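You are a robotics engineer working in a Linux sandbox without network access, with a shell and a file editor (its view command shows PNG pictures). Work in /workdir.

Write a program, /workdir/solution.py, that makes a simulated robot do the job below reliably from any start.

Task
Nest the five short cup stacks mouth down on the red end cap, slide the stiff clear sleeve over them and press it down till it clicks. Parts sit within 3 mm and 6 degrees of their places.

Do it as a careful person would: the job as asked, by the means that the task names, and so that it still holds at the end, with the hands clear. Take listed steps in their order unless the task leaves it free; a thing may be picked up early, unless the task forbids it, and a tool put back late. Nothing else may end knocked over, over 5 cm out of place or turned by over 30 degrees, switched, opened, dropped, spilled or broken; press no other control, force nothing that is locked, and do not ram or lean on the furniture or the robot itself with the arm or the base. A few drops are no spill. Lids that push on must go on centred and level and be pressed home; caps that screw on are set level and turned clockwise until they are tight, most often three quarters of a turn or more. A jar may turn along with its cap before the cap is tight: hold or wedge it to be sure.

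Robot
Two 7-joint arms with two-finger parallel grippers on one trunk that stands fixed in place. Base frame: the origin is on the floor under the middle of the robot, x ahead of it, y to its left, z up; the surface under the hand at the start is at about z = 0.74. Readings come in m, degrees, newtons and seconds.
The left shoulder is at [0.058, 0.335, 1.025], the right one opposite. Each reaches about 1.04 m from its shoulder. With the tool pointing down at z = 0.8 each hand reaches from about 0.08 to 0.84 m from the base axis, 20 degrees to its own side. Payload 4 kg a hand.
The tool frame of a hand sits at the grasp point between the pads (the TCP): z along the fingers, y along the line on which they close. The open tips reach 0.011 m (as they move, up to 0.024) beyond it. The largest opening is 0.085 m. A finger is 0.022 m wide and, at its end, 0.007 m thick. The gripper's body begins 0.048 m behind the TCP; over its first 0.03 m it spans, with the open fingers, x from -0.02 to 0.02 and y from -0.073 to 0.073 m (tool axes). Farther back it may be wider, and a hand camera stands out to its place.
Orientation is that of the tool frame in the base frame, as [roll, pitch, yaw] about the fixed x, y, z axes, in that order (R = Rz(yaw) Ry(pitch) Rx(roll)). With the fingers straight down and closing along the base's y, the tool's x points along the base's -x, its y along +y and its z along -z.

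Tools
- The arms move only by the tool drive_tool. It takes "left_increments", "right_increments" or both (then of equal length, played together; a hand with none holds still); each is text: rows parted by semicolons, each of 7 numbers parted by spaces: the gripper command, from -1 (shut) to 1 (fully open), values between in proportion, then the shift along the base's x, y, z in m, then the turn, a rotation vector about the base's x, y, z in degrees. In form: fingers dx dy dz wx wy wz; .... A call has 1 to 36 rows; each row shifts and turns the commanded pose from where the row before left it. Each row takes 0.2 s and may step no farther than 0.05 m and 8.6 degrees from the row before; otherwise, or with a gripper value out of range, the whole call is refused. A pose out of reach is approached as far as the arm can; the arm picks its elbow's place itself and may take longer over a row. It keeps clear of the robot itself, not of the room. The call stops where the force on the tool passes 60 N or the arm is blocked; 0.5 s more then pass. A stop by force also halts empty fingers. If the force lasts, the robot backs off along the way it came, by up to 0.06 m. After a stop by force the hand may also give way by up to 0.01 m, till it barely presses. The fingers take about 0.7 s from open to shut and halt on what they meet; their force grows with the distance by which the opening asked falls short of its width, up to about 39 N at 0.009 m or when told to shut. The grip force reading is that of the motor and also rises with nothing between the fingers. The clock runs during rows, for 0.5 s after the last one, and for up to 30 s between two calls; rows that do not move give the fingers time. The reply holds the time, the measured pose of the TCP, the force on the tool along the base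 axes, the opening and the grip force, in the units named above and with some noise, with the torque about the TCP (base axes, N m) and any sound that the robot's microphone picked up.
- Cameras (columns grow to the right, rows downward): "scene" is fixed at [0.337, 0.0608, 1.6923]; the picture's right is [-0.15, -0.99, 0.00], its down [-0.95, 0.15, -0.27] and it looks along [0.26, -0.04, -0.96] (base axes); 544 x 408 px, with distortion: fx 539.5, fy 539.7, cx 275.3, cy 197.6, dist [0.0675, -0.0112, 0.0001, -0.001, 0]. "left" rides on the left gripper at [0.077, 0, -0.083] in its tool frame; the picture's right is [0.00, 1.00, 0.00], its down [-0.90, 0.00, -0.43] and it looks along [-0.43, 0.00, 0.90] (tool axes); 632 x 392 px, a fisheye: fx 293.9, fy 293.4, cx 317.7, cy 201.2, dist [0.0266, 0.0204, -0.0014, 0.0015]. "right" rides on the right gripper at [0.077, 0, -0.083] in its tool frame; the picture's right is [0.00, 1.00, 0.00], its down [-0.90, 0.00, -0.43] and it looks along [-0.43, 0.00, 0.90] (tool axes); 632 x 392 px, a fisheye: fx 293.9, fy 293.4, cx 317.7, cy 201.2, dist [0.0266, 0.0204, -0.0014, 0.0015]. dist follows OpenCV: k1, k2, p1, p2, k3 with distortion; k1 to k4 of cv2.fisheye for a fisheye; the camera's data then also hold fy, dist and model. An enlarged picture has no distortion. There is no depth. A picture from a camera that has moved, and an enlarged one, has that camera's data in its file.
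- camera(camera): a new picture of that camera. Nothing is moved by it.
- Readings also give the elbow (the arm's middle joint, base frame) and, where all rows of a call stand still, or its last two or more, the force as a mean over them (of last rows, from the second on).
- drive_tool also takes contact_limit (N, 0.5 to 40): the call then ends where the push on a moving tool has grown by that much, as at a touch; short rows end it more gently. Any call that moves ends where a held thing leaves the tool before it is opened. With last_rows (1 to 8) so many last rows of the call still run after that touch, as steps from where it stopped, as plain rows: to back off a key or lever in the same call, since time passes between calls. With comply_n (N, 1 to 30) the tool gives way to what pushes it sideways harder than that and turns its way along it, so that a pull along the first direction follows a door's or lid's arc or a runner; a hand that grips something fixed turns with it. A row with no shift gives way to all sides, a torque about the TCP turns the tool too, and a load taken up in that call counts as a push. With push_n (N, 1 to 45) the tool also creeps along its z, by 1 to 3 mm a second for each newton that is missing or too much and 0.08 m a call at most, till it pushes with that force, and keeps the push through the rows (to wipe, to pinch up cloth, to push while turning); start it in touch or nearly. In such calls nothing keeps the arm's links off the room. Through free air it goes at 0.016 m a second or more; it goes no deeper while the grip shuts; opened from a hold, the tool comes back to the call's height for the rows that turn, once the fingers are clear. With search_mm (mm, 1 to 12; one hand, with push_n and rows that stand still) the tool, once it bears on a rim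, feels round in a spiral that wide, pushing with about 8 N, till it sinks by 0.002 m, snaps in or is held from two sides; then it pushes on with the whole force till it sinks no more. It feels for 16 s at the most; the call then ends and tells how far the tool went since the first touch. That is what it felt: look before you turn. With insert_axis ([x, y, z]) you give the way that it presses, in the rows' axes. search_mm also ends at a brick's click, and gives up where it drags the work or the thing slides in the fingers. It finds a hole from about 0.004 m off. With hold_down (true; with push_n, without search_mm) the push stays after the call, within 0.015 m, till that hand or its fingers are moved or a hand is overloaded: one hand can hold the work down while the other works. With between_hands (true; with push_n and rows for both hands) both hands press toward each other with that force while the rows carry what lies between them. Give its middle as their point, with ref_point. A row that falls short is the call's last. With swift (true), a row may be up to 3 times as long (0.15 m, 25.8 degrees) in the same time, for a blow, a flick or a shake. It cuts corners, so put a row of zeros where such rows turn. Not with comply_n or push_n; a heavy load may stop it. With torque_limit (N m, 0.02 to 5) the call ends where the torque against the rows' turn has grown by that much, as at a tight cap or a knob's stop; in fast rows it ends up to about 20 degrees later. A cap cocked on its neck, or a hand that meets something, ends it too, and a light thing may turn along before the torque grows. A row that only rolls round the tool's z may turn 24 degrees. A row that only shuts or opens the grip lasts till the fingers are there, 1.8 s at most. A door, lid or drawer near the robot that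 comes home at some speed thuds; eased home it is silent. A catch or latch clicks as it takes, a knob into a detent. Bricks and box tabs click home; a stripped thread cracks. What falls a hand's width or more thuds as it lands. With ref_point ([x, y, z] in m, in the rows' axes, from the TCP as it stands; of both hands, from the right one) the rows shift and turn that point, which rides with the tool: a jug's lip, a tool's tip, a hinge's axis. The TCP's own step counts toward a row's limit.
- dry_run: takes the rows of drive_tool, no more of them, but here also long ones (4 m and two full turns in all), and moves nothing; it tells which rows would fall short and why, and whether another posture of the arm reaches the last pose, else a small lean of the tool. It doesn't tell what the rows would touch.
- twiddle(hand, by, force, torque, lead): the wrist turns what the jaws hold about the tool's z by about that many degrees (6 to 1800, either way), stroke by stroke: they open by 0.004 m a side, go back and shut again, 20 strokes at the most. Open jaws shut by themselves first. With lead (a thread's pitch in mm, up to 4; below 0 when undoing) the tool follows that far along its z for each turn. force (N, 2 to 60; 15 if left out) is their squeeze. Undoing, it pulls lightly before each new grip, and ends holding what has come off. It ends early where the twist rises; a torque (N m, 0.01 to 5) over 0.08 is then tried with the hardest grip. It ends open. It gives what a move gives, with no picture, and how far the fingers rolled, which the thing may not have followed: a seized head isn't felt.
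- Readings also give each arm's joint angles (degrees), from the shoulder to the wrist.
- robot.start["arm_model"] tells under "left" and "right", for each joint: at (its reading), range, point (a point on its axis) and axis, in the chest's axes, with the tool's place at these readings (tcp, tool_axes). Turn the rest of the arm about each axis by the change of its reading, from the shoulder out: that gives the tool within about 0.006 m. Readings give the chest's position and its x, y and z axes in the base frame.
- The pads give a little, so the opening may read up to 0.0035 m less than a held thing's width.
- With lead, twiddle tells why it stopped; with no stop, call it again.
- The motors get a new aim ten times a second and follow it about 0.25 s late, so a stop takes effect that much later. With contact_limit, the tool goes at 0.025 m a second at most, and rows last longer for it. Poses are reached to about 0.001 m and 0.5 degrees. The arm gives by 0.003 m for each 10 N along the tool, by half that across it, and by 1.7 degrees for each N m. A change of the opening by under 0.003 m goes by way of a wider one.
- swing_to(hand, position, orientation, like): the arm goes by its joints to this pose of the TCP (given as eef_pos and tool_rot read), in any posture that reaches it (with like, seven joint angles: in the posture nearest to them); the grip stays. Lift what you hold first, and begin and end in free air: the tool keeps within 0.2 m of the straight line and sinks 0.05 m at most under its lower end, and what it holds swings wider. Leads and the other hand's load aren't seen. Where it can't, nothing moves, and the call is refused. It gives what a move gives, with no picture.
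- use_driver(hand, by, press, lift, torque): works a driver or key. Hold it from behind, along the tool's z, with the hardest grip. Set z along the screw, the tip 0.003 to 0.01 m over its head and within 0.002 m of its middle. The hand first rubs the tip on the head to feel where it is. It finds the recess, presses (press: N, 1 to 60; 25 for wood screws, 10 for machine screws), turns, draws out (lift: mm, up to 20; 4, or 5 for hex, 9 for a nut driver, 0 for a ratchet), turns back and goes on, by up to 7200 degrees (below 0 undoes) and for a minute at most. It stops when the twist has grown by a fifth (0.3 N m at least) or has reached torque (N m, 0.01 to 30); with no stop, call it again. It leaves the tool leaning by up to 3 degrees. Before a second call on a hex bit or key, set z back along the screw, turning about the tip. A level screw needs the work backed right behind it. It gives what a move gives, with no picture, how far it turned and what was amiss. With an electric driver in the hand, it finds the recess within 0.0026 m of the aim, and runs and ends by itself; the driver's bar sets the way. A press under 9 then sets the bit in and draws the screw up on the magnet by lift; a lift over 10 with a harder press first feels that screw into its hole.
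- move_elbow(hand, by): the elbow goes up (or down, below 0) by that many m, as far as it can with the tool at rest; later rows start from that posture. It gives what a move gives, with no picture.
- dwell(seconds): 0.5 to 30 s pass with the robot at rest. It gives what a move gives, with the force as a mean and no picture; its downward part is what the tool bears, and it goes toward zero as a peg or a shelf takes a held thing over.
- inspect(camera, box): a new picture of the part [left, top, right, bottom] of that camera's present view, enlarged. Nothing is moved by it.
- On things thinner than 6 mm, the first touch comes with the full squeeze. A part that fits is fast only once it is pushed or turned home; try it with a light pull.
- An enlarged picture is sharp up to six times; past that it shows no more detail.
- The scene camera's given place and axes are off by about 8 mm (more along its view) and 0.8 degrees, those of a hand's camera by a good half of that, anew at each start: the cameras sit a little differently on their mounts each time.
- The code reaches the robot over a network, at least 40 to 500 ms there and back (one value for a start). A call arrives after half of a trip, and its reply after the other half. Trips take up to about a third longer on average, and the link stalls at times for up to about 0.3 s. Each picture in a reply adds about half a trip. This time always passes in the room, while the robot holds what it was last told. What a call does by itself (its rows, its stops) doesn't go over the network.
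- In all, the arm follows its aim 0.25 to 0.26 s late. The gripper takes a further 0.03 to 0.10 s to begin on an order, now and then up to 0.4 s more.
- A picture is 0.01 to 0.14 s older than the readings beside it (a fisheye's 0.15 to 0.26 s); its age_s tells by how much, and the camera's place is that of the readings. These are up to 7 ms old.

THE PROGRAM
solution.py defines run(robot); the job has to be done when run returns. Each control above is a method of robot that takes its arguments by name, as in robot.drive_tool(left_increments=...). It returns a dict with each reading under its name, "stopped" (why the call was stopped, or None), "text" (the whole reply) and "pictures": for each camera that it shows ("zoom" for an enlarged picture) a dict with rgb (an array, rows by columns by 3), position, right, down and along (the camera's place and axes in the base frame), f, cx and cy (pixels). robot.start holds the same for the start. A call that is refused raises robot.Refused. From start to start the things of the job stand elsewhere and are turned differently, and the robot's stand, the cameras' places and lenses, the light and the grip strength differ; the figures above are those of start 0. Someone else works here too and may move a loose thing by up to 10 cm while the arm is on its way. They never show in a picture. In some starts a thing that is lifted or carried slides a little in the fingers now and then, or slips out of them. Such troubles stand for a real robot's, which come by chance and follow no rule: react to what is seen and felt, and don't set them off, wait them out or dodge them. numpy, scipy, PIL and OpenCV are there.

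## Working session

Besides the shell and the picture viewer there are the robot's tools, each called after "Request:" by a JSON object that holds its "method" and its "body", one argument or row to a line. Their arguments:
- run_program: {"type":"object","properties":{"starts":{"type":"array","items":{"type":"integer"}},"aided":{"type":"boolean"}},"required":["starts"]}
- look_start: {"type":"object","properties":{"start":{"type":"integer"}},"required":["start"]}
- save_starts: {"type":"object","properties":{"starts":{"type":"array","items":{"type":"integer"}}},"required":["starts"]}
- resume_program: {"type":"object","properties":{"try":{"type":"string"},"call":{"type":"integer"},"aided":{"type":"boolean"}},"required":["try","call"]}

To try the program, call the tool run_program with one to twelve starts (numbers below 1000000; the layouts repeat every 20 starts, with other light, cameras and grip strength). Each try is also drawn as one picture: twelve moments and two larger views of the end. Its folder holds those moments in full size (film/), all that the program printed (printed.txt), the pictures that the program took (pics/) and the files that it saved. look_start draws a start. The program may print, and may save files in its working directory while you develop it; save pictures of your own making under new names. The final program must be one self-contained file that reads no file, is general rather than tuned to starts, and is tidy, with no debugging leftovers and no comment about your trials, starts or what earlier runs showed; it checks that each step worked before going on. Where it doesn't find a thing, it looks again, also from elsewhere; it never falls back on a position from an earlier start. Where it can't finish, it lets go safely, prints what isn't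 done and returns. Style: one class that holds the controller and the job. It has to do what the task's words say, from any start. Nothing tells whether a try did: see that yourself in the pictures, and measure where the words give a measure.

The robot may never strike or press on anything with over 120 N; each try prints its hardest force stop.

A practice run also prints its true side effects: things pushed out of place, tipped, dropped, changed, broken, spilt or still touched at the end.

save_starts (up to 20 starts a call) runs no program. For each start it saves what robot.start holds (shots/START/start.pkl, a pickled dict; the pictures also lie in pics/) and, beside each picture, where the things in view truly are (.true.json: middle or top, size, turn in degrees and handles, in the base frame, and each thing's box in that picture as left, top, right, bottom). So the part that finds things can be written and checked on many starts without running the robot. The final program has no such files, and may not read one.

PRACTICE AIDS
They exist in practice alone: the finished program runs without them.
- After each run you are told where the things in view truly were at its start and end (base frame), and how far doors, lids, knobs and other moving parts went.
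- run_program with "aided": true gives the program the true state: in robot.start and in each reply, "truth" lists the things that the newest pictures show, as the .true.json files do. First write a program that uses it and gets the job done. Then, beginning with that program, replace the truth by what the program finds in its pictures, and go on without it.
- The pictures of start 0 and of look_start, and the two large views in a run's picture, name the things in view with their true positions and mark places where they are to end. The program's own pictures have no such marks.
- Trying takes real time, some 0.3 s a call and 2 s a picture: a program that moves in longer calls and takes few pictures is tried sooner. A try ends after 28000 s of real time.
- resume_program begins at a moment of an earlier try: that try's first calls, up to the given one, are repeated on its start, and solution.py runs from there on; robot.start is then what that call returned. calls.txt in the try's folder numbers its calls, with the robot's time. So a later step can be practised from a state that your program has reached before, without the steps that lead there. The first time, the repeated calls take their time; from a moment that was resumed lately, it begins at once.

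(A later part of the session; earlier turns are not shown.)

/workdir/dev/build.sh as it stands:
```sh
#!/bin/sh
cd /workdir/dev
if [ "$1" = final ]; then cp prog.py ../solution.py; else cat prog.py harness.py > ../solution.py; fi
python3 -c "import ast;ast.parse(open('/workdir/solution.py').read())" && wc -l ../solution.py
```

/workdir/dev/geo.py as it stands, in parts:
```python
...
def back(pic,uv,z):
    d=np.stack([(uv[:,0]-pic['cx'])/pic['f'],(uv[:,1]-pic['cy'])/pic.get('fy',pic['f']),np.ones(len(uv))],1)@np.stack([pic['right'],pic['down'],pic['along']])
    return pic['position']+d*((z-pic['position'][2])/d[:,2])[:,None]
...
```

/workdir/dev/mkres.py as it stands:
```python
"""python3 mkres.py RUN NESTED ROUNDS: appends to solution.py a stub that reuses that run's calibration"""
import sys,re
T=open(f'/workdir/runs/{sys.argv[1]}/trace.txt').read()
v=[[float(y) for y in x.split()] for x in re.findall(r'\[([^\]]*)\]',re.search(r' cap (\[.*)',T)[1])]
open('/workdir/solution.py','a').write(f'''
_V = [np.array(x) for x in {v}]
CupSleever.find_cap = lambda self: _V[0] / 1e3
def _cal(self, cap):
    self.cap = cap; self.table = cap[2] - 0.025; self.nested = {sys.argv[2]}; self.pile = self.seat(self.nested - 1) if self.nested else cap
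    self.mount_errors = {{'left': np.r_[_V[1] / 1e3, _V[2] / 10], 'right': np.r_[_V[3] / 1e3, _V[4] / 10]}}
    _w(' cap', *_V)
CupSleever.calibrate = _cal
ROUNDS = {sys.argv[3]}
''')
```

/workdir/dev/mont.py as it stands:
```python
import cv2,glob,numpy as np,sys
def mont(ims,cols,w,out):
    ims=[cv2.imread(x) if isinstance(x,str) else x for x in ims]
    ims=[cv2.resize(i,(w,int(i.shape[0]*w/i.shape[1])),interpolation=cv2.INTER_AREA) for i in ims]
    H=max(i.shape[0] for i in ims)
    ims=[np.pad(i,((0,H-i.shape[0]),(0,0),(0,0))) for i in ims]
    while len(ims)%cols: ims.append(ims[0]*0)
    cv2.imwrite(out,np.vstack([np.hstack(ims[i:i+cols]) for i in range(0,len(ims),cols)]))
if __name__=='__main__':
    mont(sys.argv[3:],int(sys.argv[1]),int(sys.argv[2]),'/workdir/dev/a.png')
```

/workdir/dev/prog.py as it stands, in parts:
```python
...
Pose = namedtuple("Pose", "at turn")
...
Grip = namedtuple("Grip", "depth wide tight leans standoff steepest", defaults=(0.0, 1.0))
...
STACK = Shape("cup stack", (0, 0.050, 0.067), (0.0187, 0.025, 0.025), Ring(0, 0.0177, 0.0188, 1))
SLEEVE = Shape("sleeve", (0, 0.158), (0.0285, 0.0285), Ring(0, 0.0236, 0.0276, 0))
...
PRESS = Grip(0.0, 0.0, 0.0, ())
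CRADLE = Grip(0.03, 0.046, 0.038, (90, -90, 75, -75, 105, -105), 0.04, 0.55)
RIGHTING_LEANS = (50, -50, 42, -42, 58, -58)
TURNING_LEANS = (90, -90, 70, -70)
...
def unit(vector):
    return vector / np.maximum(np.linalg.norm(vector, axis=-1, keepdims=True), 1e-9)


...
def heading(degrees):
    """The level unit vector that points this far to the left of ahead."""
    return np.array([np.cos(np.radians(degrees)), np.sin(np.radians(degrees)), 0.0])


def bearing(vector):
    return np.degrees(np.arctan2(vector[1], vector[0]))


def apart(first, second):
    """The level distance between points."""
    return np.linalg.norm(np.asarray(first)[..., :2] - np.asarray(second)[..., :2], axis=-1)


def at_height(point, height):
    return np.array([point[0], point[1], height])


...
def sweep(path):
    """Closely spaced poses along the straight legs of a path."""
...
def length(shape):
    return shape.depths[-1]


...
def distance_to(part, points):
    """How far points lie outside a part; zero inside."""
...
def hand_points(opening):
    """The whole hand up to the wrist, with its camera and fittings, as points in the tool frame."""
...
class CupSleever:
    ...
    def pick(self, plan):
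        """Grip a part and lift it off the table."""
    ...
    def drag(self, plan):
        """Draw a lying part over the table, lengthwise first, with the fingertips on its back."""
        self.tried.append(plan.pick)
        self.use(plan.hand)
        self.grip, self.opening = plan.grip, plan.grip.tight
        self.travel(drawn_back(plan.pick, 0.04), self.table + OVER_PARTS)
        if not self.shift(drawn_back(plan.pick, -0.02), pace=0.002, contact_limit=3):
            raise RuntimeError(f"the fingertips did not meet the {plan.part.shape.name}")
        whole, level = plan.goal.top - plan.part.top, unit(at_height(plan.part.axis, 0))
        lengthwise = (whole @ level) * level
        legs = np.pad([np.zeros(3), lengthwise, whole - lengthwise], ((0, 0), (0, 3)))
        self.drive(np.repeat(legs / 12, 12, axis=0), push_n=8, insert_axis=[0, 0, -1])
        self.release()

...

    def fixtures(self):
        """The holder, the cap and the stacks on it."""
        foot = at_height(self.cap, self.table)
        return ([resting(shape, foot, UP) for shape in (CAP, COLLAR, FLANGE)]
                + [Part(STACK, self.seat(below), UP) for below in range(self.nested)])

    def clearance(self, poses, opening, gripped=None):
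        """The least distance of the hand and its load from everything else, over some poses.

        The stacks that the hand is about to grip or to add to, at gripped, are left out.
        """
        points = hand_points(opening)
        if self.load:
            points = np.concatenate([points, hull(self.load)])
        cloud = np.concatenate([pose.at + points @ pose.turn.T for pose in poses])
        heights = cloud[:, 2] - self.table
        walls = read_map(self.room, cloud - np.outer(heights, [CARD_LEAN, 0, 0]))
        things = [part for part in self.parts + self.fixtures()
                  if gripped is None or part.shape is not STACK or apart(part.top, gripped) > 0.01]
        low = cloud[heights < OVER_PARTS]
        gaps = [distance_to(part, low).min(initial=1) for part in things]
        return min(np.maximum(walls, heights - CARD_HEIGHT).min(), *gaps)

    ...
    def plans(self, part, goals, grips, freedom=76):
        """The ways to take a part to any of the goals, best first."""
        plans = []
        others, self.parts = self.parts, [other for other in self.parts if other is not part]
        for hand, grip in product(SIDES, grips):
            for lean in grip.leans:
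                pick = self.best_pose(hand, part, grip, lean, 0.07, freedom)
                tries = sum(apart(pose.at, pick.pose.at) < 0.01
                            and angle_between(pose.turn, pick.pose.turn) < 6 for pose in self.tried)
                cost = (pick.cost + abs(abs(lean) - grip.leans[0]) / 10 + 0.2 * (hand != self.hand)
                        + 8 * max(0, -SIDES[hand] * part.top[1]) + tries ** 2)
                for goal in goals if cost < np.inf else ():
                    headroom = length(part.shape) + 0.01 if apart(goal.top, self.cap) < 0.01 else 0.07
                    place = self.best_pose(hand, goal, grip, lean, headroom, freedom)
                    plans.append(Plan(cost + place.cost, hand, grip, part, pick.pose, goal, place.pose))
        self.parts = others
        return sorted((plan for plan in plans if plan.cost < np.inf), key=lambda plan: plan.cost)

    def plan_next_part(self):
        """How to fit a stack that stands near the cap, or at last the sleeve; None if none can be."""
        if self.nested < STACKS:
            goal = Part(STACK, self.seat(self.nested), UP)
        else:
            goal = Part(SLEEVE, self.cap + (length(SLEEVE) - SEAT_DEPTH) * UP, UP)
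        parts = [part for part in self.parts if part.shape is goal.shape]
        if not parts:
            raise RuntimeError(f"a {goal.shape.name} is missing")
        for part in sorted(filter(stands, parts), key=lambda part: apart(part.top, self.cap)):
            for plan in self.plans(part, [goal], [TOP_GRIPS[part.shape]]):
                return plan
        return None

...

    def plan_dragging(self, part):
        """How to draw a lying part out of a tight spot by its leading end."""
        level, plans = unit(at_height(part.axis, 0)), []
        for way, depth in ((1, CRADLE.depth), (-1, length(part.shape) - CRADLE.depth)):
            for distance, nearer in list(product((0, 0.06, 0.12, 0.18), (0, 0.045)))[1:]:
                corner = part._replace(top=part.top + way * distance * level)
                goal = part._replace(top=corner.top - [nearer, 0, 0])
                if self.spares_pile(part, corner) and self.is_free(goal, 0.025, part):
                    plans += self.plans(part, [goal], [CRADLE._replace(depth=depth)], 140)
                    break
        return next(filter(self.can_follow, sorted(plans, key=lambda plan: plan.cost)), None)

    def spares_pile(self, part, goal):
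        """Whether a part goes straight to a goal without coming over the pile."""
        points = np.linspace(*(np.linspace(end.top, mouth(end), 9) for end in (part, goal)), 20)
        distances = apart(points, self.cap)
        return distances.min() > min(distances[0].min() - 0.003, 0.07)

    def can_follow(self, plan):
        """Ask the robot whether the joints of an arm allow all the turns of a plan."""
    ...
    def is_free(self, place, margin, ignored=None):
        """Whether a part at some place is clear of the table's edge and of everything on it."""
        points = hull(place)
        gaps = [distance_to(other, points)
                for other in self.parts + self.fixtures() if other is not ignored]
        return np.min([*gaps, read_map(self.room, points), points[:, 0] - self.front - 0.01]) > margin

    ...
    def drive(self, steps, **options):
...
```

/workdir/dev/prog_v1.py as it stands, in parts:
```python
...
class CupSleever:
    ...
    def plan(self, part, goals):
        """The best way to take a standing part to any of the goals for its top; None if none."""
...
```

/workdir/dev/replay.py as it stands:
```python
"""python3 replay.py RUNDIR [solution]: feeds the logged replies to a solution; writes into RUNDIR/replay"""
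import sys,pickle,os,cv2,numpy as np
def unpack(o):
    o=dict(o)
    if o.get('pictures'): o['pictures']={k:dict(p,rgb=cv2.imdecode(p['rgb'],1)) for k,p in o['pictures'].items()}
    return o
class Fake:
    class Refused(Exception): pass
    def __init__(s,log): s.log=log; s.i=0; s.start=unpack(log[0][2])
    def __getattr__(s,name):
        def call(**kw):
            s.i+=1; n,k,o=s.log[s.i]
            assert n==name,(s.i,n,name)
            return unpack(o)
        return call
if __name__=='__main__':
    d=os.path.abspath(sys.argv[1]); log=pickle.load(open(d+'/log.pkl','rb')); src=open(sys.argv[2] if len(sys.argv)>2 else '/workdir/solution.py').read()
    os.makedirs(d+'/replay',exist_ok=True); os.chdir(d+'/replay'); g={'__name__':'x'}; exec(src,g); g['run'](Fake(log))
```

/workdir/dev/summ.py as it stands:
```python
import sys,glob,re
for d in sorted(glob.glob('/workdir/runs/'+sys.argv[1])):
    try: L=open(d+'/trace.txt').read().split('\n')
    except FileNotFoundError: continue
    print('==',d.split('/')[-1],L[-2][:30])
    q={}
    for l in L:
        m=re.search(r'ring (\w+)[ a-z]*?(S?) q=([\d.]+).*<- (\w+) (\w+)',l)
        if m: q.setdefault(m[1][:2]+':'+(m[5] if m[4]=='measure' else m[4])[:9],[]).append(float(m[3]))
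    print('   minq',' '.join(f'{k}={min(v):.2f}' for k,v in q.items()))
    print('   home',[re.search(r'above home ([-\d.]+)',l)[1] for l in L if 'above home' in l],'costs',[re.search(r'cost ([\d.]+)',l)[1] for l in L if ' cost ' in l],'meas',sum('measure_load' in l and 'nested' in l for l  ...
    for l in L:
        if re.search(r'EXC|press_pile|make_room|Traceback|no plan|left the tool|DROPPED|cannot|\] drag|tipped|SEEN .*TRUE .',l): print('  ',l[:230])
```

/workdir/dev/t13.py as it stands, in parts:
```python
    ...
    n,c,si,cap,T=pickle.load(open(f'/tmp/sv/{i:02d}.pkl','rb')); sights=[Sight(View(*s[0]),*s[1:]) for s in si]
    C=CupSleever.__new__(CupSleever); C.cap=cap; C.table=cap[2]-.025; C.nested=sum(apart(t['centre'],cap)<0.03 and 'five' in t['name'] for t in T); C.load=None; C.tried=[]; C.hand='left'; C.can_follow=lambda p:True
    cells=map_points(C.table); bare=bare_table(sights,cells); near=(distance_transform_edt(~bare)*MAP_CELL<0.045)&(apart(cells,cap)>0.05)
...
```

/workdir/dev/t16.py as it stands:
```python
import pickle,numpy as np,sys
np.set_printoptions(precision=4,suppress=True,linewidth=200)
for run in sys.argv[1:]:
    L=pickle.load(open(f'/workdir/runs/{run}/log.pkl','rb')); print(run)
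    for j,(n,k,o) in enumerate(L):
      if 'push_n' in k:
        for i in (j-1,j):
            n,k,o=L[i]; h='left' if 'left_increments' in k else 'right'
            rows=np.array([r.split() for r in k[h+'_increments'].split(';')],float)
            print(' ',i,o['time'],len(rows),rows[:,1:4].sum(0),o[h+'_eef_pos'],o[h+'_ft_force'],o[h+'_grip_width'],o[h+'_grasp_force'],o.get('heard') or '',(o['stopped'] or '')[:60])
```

```bash
cd /workdir/dev; python3 - <<'E'
s=open('prog.py').read()
def rep(a,b):
    global s
    assert s.count(a)==1,(s.count(a),a)
    s=s.replace(a,b)
rep("CRADLE = Grip(0.03, 0.046, 0.038, (90, -90, 75, -75, 105, -105), 0.04, 0.55)\n",
"""WEDGE_GRIPS = {STACK: Grip(0.03, 0.044, 0.038, (90, -90, 75, -75, 105, -105), 0.035, 0.55),
               SLEEVE: Grip(0.03, 0.055, 0.050, (90, -90, 75, -75, 105, -105), 0.035, 0.55)}
OFF_THE_CARD = np.array([-0.045, 0.0, 0.0])     # the last leg of a drag
""")
a=s.index("        whole, level = plan.goal.top"); b=s.index("        self.drive(np.repeat(legs")
s=s[:a]+'''        lengthwise = plan.goal.top - plan.part.top - OFF_THE_CARD
        legs = np.pad([np.zeros(3), lengthwise, OFF_THE_CARD], ((0, 0), (0, 3)))
'''+s[b:]
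a=s.index('        level, plans = unit(at_height(part.axis, 0)), []'); b=s.index('        return next(filter(self.can_follow, sorted(plans')
s=s[:a]+'''        grip, plans = WEDGE_GRIPS[part.shape], []
        for way, depth in ((0, grip.depth), (180, length(part.shape) - grip.depth)):
            for distance, swerve in product((0, 0.06, 0.12, 0.18), (0, 15, -15)):
                corner = part.top + distance * heading(bearing(part.axis) + way + swerve)
                corner, goal = part._replace(top=corner), part._replace(top=corner + OFF_THE_CARD)
                if self.spares_pile(part, corner) and self.is_free(goal, 0.025, part):
                    plans += self.plans(part, [goal], [grip._replace(depth=depth)], 140)
                    break
'''+s[b:]
rep("lengthwise first, with the fingertips on its back.","lengthwise first, wedged between the fingertips.")
open('prog.py','w').write(s)
E
./build.sh; python3 mkres.py 021_start5 5 5; sed -n 370,380p ../runs/021_start5/calls.txt
```

```text
1388 ../solution.py
370 847.5 s drive_tool
371 849.1 s drive_tool
372 851.0 s drive_tool
373 852.7 s drive_tool
374 854.0 s drive_tool
375 857.8 s drive_tool
376 861.2 s drive_tool
377 861.6 s inspect
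378 862.3 s inspect
379 865.5 s drive_tool
380 865.8 s camera
```

Request:
{"method": "resume_program", "body": {
  "try": "021_start5",
  "call": 378,
  "aided": true
}}

```text
start 5: the program ran to its end; ended at 1394 s after 175 calls; force stops 0; side effects: none; picture: runs/022_start5/film.png
truly, at the start (base frame, m): five-cup stack middle [0.545, 0.121, 0.773], turned -4.0 degrees; five-cup stack middle [0.657, 0.187, 0.773], turned -139.0 degrees; five-cup stack middle [0.554, -0.035, 0.773], turned 30.0 degrees; five-cup stack middle [0.653, 0.088, 0.773], turned -167.0 degrees; five-cup stack middle [0.552, -0.296, 0.773], turned 141.0 degrees; stiff clear sleeve middle [0.669, -0.219, 0.819], turned 50.0 degrees; blue hose plug middle [0.495, -0.607, 0.748], turned -180.0 degrees; red hose plug middle [0.415, -0.612, 0.748], turned -180.0 degrees; yellow hose plug middle [0.335, -0.602, 0.748], turned -180.0 degrees; red sleeve end cap middle [0.67, -0.065, 0.756], turned -90.0 degrees
truly, at the end (base frame, m): five-cup stack middle [0.67, -0.065, 0.827], turned -23.0 degrees; five-cup stack middle [0.67, -0.064, 0.848], turned -167.0 degrees; five-cup stack middle [0.67, -0.065, 0.785], turned 24.0 degrees; five-cup stack middle [0.67, -0.065, 0.806], turned 180.0 degrees; five-cup stack middle [0.67, -0.064, 0.869], turned 63.0 degrees; stiff clear sleeve middle [0.713, -0.15, 0.817], turned 74.0 degrees; brass cone nut middle [0.385, 0.56, 0.861], turned -90.0 degrees; nylon pilot cone middle [0.385, 0.56, 0.835], turned -90.0 degrees; new curling die middle [0.385, 0.56, 0.81], turned -90.0 degrees; red scrap tray middle [0.385, 0.44, 0.751], turned -90.0 degrees; red hose plug middle [0.415, -0.612, 0.748], turned -180.0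 degrees; curling punch leaflet middle [0.653, 0.6, 0.873], turned -90.0 degrees; blue hose plug middle [0.495, -0.607, 0.748], turned -180.0 degrees; yellow hose plug middle [0.335, -0.602, 0.748], turned -180.0 degrees; worn curling die middle [0.385, 0.665, 0.748], turned -78.0 degrees
Setback: a sleeve is missing.
Setback: a sleeve is missing.
Setback: a sleeve is missing.
Setback: a sleeve is missing.
Not done: 5 of 5 stacks are nested and the sleeve is not on.
```

```bash
cd /workdir/dev; python3 summ.py '022*' | cut -c1-200; python3 t16.py 022_start5; python3 - <<'E'
import pickle,cv2,numpy as np
from replay import unpack
from mont import mont
L=pickle.load(open('/workdir/runs/022_start5/log.pkl','rb'))
ims=[(i,unpack(o)['pictures']) for i,(n,k,o) in enumerate(L) if n=='camera']
sel=[ims[j] for j in (1,4,13,14,15,17)]
mont([list(p.values())[0]['rgb'][...,::-1].copy() for i,p in sel],3,632,'a.png'); print([i for i,p in sel])
E
```

```text
== 022_start5 [172 1393.4] cpu 456.899260686
   minq fi:inspect_p=0.93 cl:inspect_p=0.45
   home [] costs ['11.7'] meas 0
   [ 28 908.5]    SEEN s[737 -97 767]@-90/0.0 n=1 TRUE s[0.736, -0.096, 0.77]/91
   [ 29 942.4]    no plan
   [ 30 942.4]    tipped [ -0. -10.   0.] -> [ 692.2 -355.8  767.3] [ -0. -10.   0.] grip 0.03 z [ 2.5  2.6 -9.3] [ 4.8  2.6 -8.4] x [-0.7  9.7  2.5] [-1.3  9.7  2.2]
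   [ 30 942.4] drag right nested 5
   [ 67 1032.5]    SEEN  n=0 TRUE s[0.713, -0.15, 0.817]/139
   [ 67 1032.5]    EXC RuntimeError('a sleeve is missing')
   [100 1139.7]    SEEN  n=0 TRUE s[0.713, -0.15, 0.817]/139
   [100 1139.7]    EXC RuntimeError('a sleeve is missing')
   [133 1247.9]    SEEN  n=0 TRUE s[0.713, -0.15, 0.817]/139
   [133 1247.9]    EXC RuntimeError('a sleeve is missing')
   [165 1349.1]    SEEN  n=0 TRUE s[0.713, -0.15, 0.817]/139
   [165 1349.1]    EXC RuntimeError('a sleeve is missing')
022_start5
  33 954.9 31 [ 0.0129  0.0132 -0.0552] [0.7274, -0.1575, 0.8007] [-0.1, -0.1, 0.0] 0.0505 1.0  stopped in row 23 (right hand): the force on the tool change
  34 962.9 36 [-0.045 -0.18   0.   ] [0.6852, -0.3377, 0.7561] [4.3, 0.4, 5.9] 0.0527 1.9  
[6, 13, 45, 47, 50, 54]
```

View /workdir/dev/a.png

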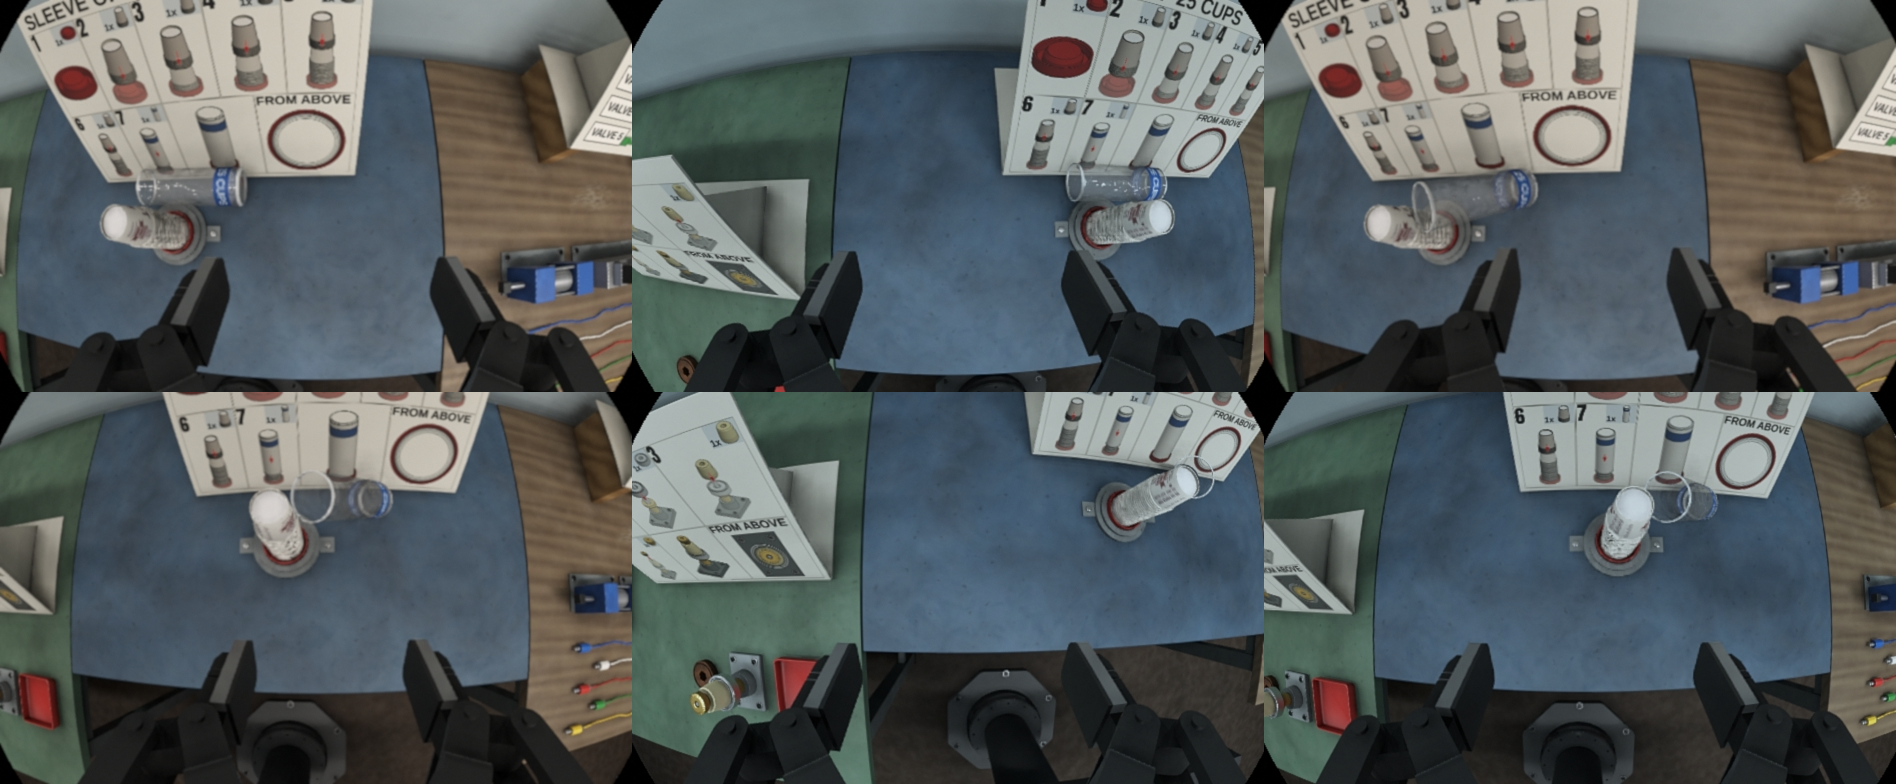

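```bash
cd /workdir/dev; python3 - <<'E'
s=open('prog.py').read()
def rep(a,b):
    global s
    assert s.count(a)==1,(s.count(a),a)
    s=s.replace(a,b)
rep("""WEDGE_GRIPS = {STACK: Grip(0.03, 0.044, 0.038, (90, -90, 75, -75, 105, -105), 0.035, 0.55),
               SLEEVE: Grip(0.03, 0.055, 0.050, (90, -90, 75, -75, 105, -105), 0.035, 0.55)}
""","""WEDGE_LEANS = tuple(side * lean for lean in (90, 75, 105, 55, 125) for side in (1, -1))
WEDGE_GRIPS = {STACK: Grip(0.033, 0.044, 0.038, WEDGE_LEANS, 0.035, 0.55),
               SLEEVE: Grip(0.079, 0.055, 0.050, WEDGE_LEANS, 0.035, 0.55)}
""")
a=s.index('        grip, plans = WEDGE_GRIPS[part.shape], []'); b=s.index('        return next(filter(self.can_follow, sorted(plans')
s=s[:a]+'''        plans = []
        for way in (0, 180):
            for distance, swerve in product((0, 0.06, 0.12, 0.18), (0, 15, -15)):
                corner = part.top + distance * heading(bearing(part.axis) + way + swerve)
                corner, goal = part._replace(top=corner), part._replace(top=corner + OFF_THE_CARD)
                if self.spares_pile(part, corner) and self.is_free(goal, 0.025, part):
                    plans += self.plans(part, [goal], [WEDGE_GRIPS[part.shape]], 140)
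                    break
'''+s[b:]
rep("out of a tight spot by its leading end.","out of a tight spot, either way along its axis.")
open('prog.py','w').write(s)
E
sed -i 's/C.can_follow=lambda p:True/C.can_follow=lambda p:True; C.ever_bare=None/' t13.py; export OMP_NUM_THREADS=1 OPENBLAS_NUM_THREADS=1; (python3 t13.py 26 > /tmp/a.txt & python3 t13.py 28 12 >/tmp/b.txt; wait); cat /tmp/a.txt /tmp/b.txt
```

```text
017_start18 443 cap [0.72  0.035 0.764] sleeve [ 0.777 -0.031  0.767] 76.78336680718296
   plan_rearranging None 1s
   plan_dragging ('right', np.float64(8.0), 0.079, 'to', array([ 0.705, -0.148,  0.767]), array([0.229, 0.974, 0.   ]), 'z', array([ 0.338,  0.51 , -0.791]), array([ 0.338,  0.51 , -0.791]), 'x', array([0.043, 0.831, 0.554]), array([0.043, 0.831, 0.554])) 1s
017_start19 382 cap [ 0.721 -0.114  0.764] sleeve [ 0.793 -0.109  0.768] 89.12968436182659
   plan_rearranging None 1s
   plan_dragging None 0s
013_start0 73 cap [ 0.669 -0.015  0.763] cup stack [0.752 0.015 0.761] -86.57935644698017
   plan_rearranging None 1s
   plan_dragging ('left', np.float64(9.1), 0.033, 'to', array([ 0.717, -0.165,  0.761]), array([ 0.059, -0.99 , -0.125]), 'z', array([ 0.24 , -0.457, -0.857]), array([ 0.438, -0.455, -0.776]), 'x', array([-0.096, -0.889,  0.447]), array([-0.234, -0.89 ,  0.39 ])) 1s
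```

```bash
cd /workdir/dev; python3 - <<'E'
s=open('prog.py').read()
def rep(a,b):
    global s
    assert s.count(a)==1,(s.count(a),a)
    s=s.replace(a,b)
a=s.index('        plans = []\n        for way in (0, 180)'); b=s.index('        return next(filter(self.can_follow, sorted(plans')
s=s[:a]+'''        grip, plans = WEDGE_GRIPS[part.shape], []
        for way, offset in product((0, 180), (0, length(part.shape) / 8)):
            for distance, swerve in product((0, 0.06, 0.12, 0.18), (0, 15, -15)):
                step = distance * heading(bearing(part.axis) + way + swerve)
                corner, goal = (part._replace(top=part.top + by) for by in (step, step + OFF_THE_CARD))
                if self.spares_pile(part, corner) and self.is_free(goal, 0.025, part):
                    depth = grip.depth + (offset if way else -offset)
                    plans += [plan for plan in self.plans(part, [goal], [grip._replace(depth=depth)], 140)
                              if self.clearance(sweep([plan.pick, Pose(plan.pick.at + step, plan.pick.turn)]), grip.wide, ignored=part) > 0]
                    break
'''+s[b:]
rep("def clearance(self, poses, opening, gripped=None):","def clearance(self, poses, opening, gripped=None, ignored=None):")
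rep('''        things = [part for part in self.parts + self.fixtures()
                  if gripped is None or part.shape is not STACK or apart(part.top, gripped) > 0.01]''','''        things = [part for part in self.parts + self.fixtures() if part is not ignored
                  if gripped is None or part.shape is not STACK or apart(part.top, gripped) > 0.01]''')
open('prog.py','w').write(s)
E
export OMP_NUM_THREADS=1 OPENBLAS_NUM_THREADS=1; (python3 t13.py 26 > /tmp/a.txt & python3 t13.py 28 12 >/tmp/b.txt; wait); cat /tmp/a.txt /tmp/b.txt; ./build.sh; python3 mkres.py 021_start5 5 4
```

```text
017_start18 443 cap [0.72  0.035 0.764] sleeve [ 0.777 -0.031  0.767] 76.78336680718296
   plan_rearranging None 1s
   plan_dragging ('right', np.float64(8.0), 0.079, 'to', array([ 0.705, -0.148,  0.767]), array([0.229, 0.974, 0.   ]), 'z', array([ 0.338,  0.51 , -0.791]), array([ 0.338,  0.51 , -0.791]), 'x', array([0.043, 0.831, 0.554]), array([0.043, 0.831, 0.554])) 1s
017_start19 382 cap [ 0.721 -0.114  0.764] sleeve [ 0.793 -0.109  0.768] 89.12968436182659
   plan_rearranging None 1s
   plan_dragging None 1s
013_start0 73 cap [ 0.669 -0.015  0.763] cup stack [0.752 0.015 0.761] -86.57935644698017
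   plan_rearranging None 1s
   plan_dragging ('left', np.float64(10.2), 0.041375, 'to', array([0.699, 0.135, 0.761]), array([ 0.059, -0.99 , -0.125]), 'z', array([ 0.493,  0.138, -0.859]), array([ 0.251,  0.136, -0.958]), 'x', array([ 0.059, -0.99 , -0.125]), array([ 0.059, -0.99 , -0.125])) 2s
1391 ../solution.py
```

Request:
{"method": "resume_program", "body": {
  "try": "021_start5",
  "call": 378,
  "aided": true
}}

```text
start 5: the program ran to its end; ended at 1332 s after 191 calls; force stops 0; side effects: none; picture: runs/023_start5/film.png
truly, at the start (base frame, m): five-cup stack middle [0.545, 0.121, 0.773], turned -4.0 degrees; five-cup stack middle [0.657, 0.187, 0.773], turned -139.0 degrees; five-cup stack middle [0.554, -0.035, 0.773], turned 30.0 degrees; five-cup stack middle [0.653, 0.088, 0.773], turned -167.0 degrees; five-cup stack middle [0.552, -0.296, 0.773], turned 141.0 degrees; stiff clear sleeve middle [0.669, -0.219, 0.819], turned 50.0 degrees; blue hose plug middle [0.495, -0.607, 0.748], turned -180.0 degrees; red hose plug middle [0.415, -0.612, 0.748], turned -180.0 degrees; yellow hose plug middle [0.335, -0.602, 0.748], turned -180.0 degrees; red sleeve end cap middle [0.67, -0.065, 0.756], turned -90.0 degrees
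truly, at the end (base frame, m): five-cup stack middle [0.67, -0.066, 0.827], turned -20.0 degrees; five-cup stack middle [0.671, -0.066, 0.848], turned -163.0 degrees; five-cup stack middle [0.67, -0.066, 0.785], turned 24.0 degrees; five-cup stack middle [0.671, -0.066, 0.806], turned -178.0 degrees; five-cup stack middle [0.67, -0.066, 0.869], turned 70.0 degrees; stiff clear sleeve middle [0.67, -0.065, 0.831], turned 17.0 degrees; red scrap tray middle [0.385, 0.44, 0.751], turned -90.0 degrees; red hose plug middle [0.415, -0.612, 0.748], turned -180.0 degrees; blue hose plug middle [0.495, -0.607, 0.748], turned -180.0 degrees; curling punch leaflet middle [0.653, 0.6, 0.873], turned -90.0 degrees; yellow hose plug middle [0.335, -0.602, 0.748], turned -180.0 degrees
Done: five stacks are nested on the cap and the sleeve has clicked home.
```

```bash
cd /workdir/dev; python3 summ.py '023*' | cut -c1-200; python3 t16.py 023_start5
```

```text
== 023_start5 [188 1332.2] cpu 203.246893306
   minq fi:inspect_p=0.87 cl:straddle=0.78 mo:measure_l=0.85 cl:measure_l=0.56 cl:inspect_p=0.99
   home ['0.9'] costs ['13.3', '7.9', '9.1', '0.2'] meas 1
   [ 28 896.7]    SEEN s[738 -97 767]@-90/0.0 n=1 TRUE s[0.736, -0.096, 0.77]/91
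   [ 29 930.5]    no plan
   [ 30 930.5]    tipped [ -0. -10.   0.] -> [ 693.  -355.8  767.3] [ -0. -10.   0.] grip 0.05925 z [ 2.5  2.6 -9.3] [ 4.8  2.6 -8.4] x [ 0.7 -9.7 -2.5] [ 1.3 -9.7 -2.2]
   [ 30 930.5] drag right nested 5
   [ 67 1020.6]    SEEN s[ 697 -264  767]@-94/0.0 n=1 TRUE s[0.696, -0.264, 0.768]/90
   [ 69 1054.3]    tipped [ -0.7 -10.    0. ] -> [ 527.7 -302.   767.3] [-3.1 -9.5  0. ] grip 0.023 z [ 2.6 -0.2 -9.7] [  0.   0. -10.] x [ 0.7 10.   0. ] [3.1 9.5 0. ]
   [113 1150.4]    SEEN s[ 557 -229  767]@-108/0.0 n=1 TRUE s[0.557, -0.228, 0.768]/90
   [115 1184.2]    tipped [-3.  -9.5  0. ] -> [527.  -18.7 896.8] [ 0.  0. 10.] grip 0.023 z [ 1.6  5.1 -8.5] [ 7.   4.7 -5.3] x [-2.6 -8.1 -5.3] [4.4 3.  8.5]
023_start5
  33 942.8 30 [ 0.0128  0.0125 -0.0542] [0.7277, -0.128, 0.8017] [0.2, -0.9, -0.2] 0.0507 1.3  stopped in row 21 (right hand): the force on the tool change
  34 950.9 36 [-0.045 -0.18   0.   ] [0.6869, -0.3089, 0.7954] [3.7, 0.1, 8.1] 0.0546 12.6  
```

```bash
cd /workdir/dev; python3 - <<'E'
s=open('prog.py').read()
def rep(a,b):
    global s
    assert s.count(a)==1,(s.count(a),a)
    s=s.replace(a,b)
a=s.index('    def plan_dragging'); b=s.index('    def spares_pile')
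s=s[:a]+'''    def plan_dragging(self, part):
        """How to draw a lying part out of a tight spot. Pulled near its end, it would tip up."""
        steps = [distance * heading(bearing(part.axis) + swerve) for distance, swerve
                 in product((0, 0.06, 0.12, 0.18), (0, 180, 15, 165, -15, -165))]
        for lead, step in product((0, 0.12, 0.2), steps):
            corner, goal = (part._replace(top=part.top + by) for by in (step, step + OFF_THE_CARD))
            if not (self.spares_pile(part, corner) and self.is_free(goal, 0.025, part)):
                continue
            depth = length(part.shape) * (0.5 - lead * np.sign(step @ part.axis))
            grip = WEDGE_GRIPS[part.shape]._replace(depth=depth)
            for plan in self.plans(part, [goal], [grip], 140):
                path = sweep([plan.pick, Pose(plan.pick.at + step, plan.pick.turn)])
                if self.clearance(path, grip.wide, part) > 0 and self.can_follow(plan):
                    return plan
        return None

'''+s[b:]
# clearance: one way to leave things out
a=s.index('    def clearance('); b=s.index('        points = hand_points(opening)\n')
s=s[:a]+'''    def clearance(self, poses, opening, *ignored):
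        """The least distance of the hand and its load from everything else, over some poses."""
'''+s[b:]
a=s.index('        things = [part for part in self.parts + self.fixtures() if part is not ignored'); b=s.index('        low = cloud[heights')
s=s[:a]+s[b:]
rep("gaps = [distance_to(part, low).min(initial=1) for part in things]","gaps = [distance_to(part, low).min(initial=1) for part in self.obstacles(*ignored)]")
print(s[s.index('    def fixtures'):s.index('    def plan_next_part')])
E
```

```text
    def fixtures(self):
        """The holder, the cap and the stacks on it."""
        foot = at_height(self.cap, self.table)
        return ([resting(shape, foot, UP) for shape in (CAP, COLLAR, FLANGE)]
                + [Part(STACK, self.seat(below), UP) for below in range(self.nested)])

    def clearance(self, poses, opening, *ignored):
        """The least distance of the hand and its load from everything else, over some poses."""
        points = hand_points(opening)
        if self.load:
            points = np.concatenate([points, hull(self.load)])
        cloud = np.concatenate([pose.at + points @ pose.turn.T for pose in poses])
        heights = cloud[:, 2] - self.table
        walls = read_map(self.room, cloud - np.outer(heights, [CARD_LEAN, 0, 0]))
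        low = cloud[heights < OVER_PARTS]
        gaps = [distance_to(part, low).min(initial=1) for part in self.obstacles(*ignored)]
        return min(np.maximum(walls, heights - CARD_HEIGHT).min(), *gaps)

    def best_pose(self, hand, part, grip, lean, headroom, freedom=76):
        """The roomiest and least strained way for a hand to hold a part and to rise from there.

        The hand turns no further than freedom from the attitude that suits its arm best.
        """
        at = part.top - grip.depth * part.axis
        azimuth = bearing(at - shoulder(hand))
        side = unit(np.cross(UP, part.axis) + 1e-6 * heading(azimuth + 90))
        frame = np.stack([np.cross(side, part.axis), side, part.axis], axis=1)
        floor = self.table + 0.0035 + length(FLANGE) * (apart(at, self.cap) < 0.12)
        best = Choice(np.inf, Pose(at, attitude(azimuth, 35)))
        easiest, points = best.pose.turn, np.vstack([hand_points(grip.wide), hand_points(grip.tight)])
        for spin in range(-180, 180, 15):
            turn = frame @ attitude(spin, lean)
            swing = angle_between(easiest, turn)
            if swing > freedom or turn[2, 2] > -0.5 or abs(turn[2, 1]) > grip.steepest:
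                continue
            pose = drawn_back(Pose(at, turn), grip.standoff)
            back = max(0, floor - pose.at[2] - (points @ turn[2]).min()) / -turn[2, 2]
            pose = drawn_back(pose, back)
            above = no_lower(raised(pose, headroom), self.table + OVER_PARTS)
            strain = stretch(hand, above)
            cramped = min(stretch(hand, between(pose, above, share)) for share in (0, 0.4, 0.7, 1))
            if LEAST_STRETCH < cramped and strain < 1 and back < tip_length(grip.tight) - 0.007:
                gap = self.clearance([pose], grip.wide, at)
                cost = ((swing / 45) ** 2 + 2 * ramp(strain, 0.88, 1) + 6 * ramp(gap, 0.025, 0) ** 2
                        + 300 * back)
                if gap > LEAST_GAP and cost < best.cost:
                    best = Choice(cost, pose)
        return best

    def plans(self, part, goals, grips, freedom=76):
        """The ways to take a part to any of the goals, best first."""
        plans = []
        others, self.parts = self.parts, [other for other in self.parts if other is not part]
        for hand, grip in product(SIDES, grips):
            for lean in grip.leans:
                pick = self.best_pose(hand, part, grip, lean, 0.07, freedom)
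                tries = sum(apart(pose.at, pick.pose.at) < 0.01
                            and angle_between(pose.turn, pick.pose.turn) < 6 for pose in self.tried)
                cost = (pick.cost + abs(abs(lean) - grip.leans[0]) / 10 + 0.2 * (hand != self.hand)
                        + 8 * max(0, -SIDES[hand] * part.top[1]) + tries ** 2)
                for goal in goals if cost < np.inf else ():
                    headroom = length(part.shape) + 0.01 if apart(goal.top, self.cap) < 0.01 else 0.07
                    place = self.best_pose(hand, goal, grip, lean, headroom, freedom)
                    plans.append(Plan(cost + place.cost, hand, grip, part, pick.pose, goal, place.pose))
        self.parts = others
        return sorted((plan for plan in plans if plan.cost < np.inf), key=lambda plan: plan.cost)
```

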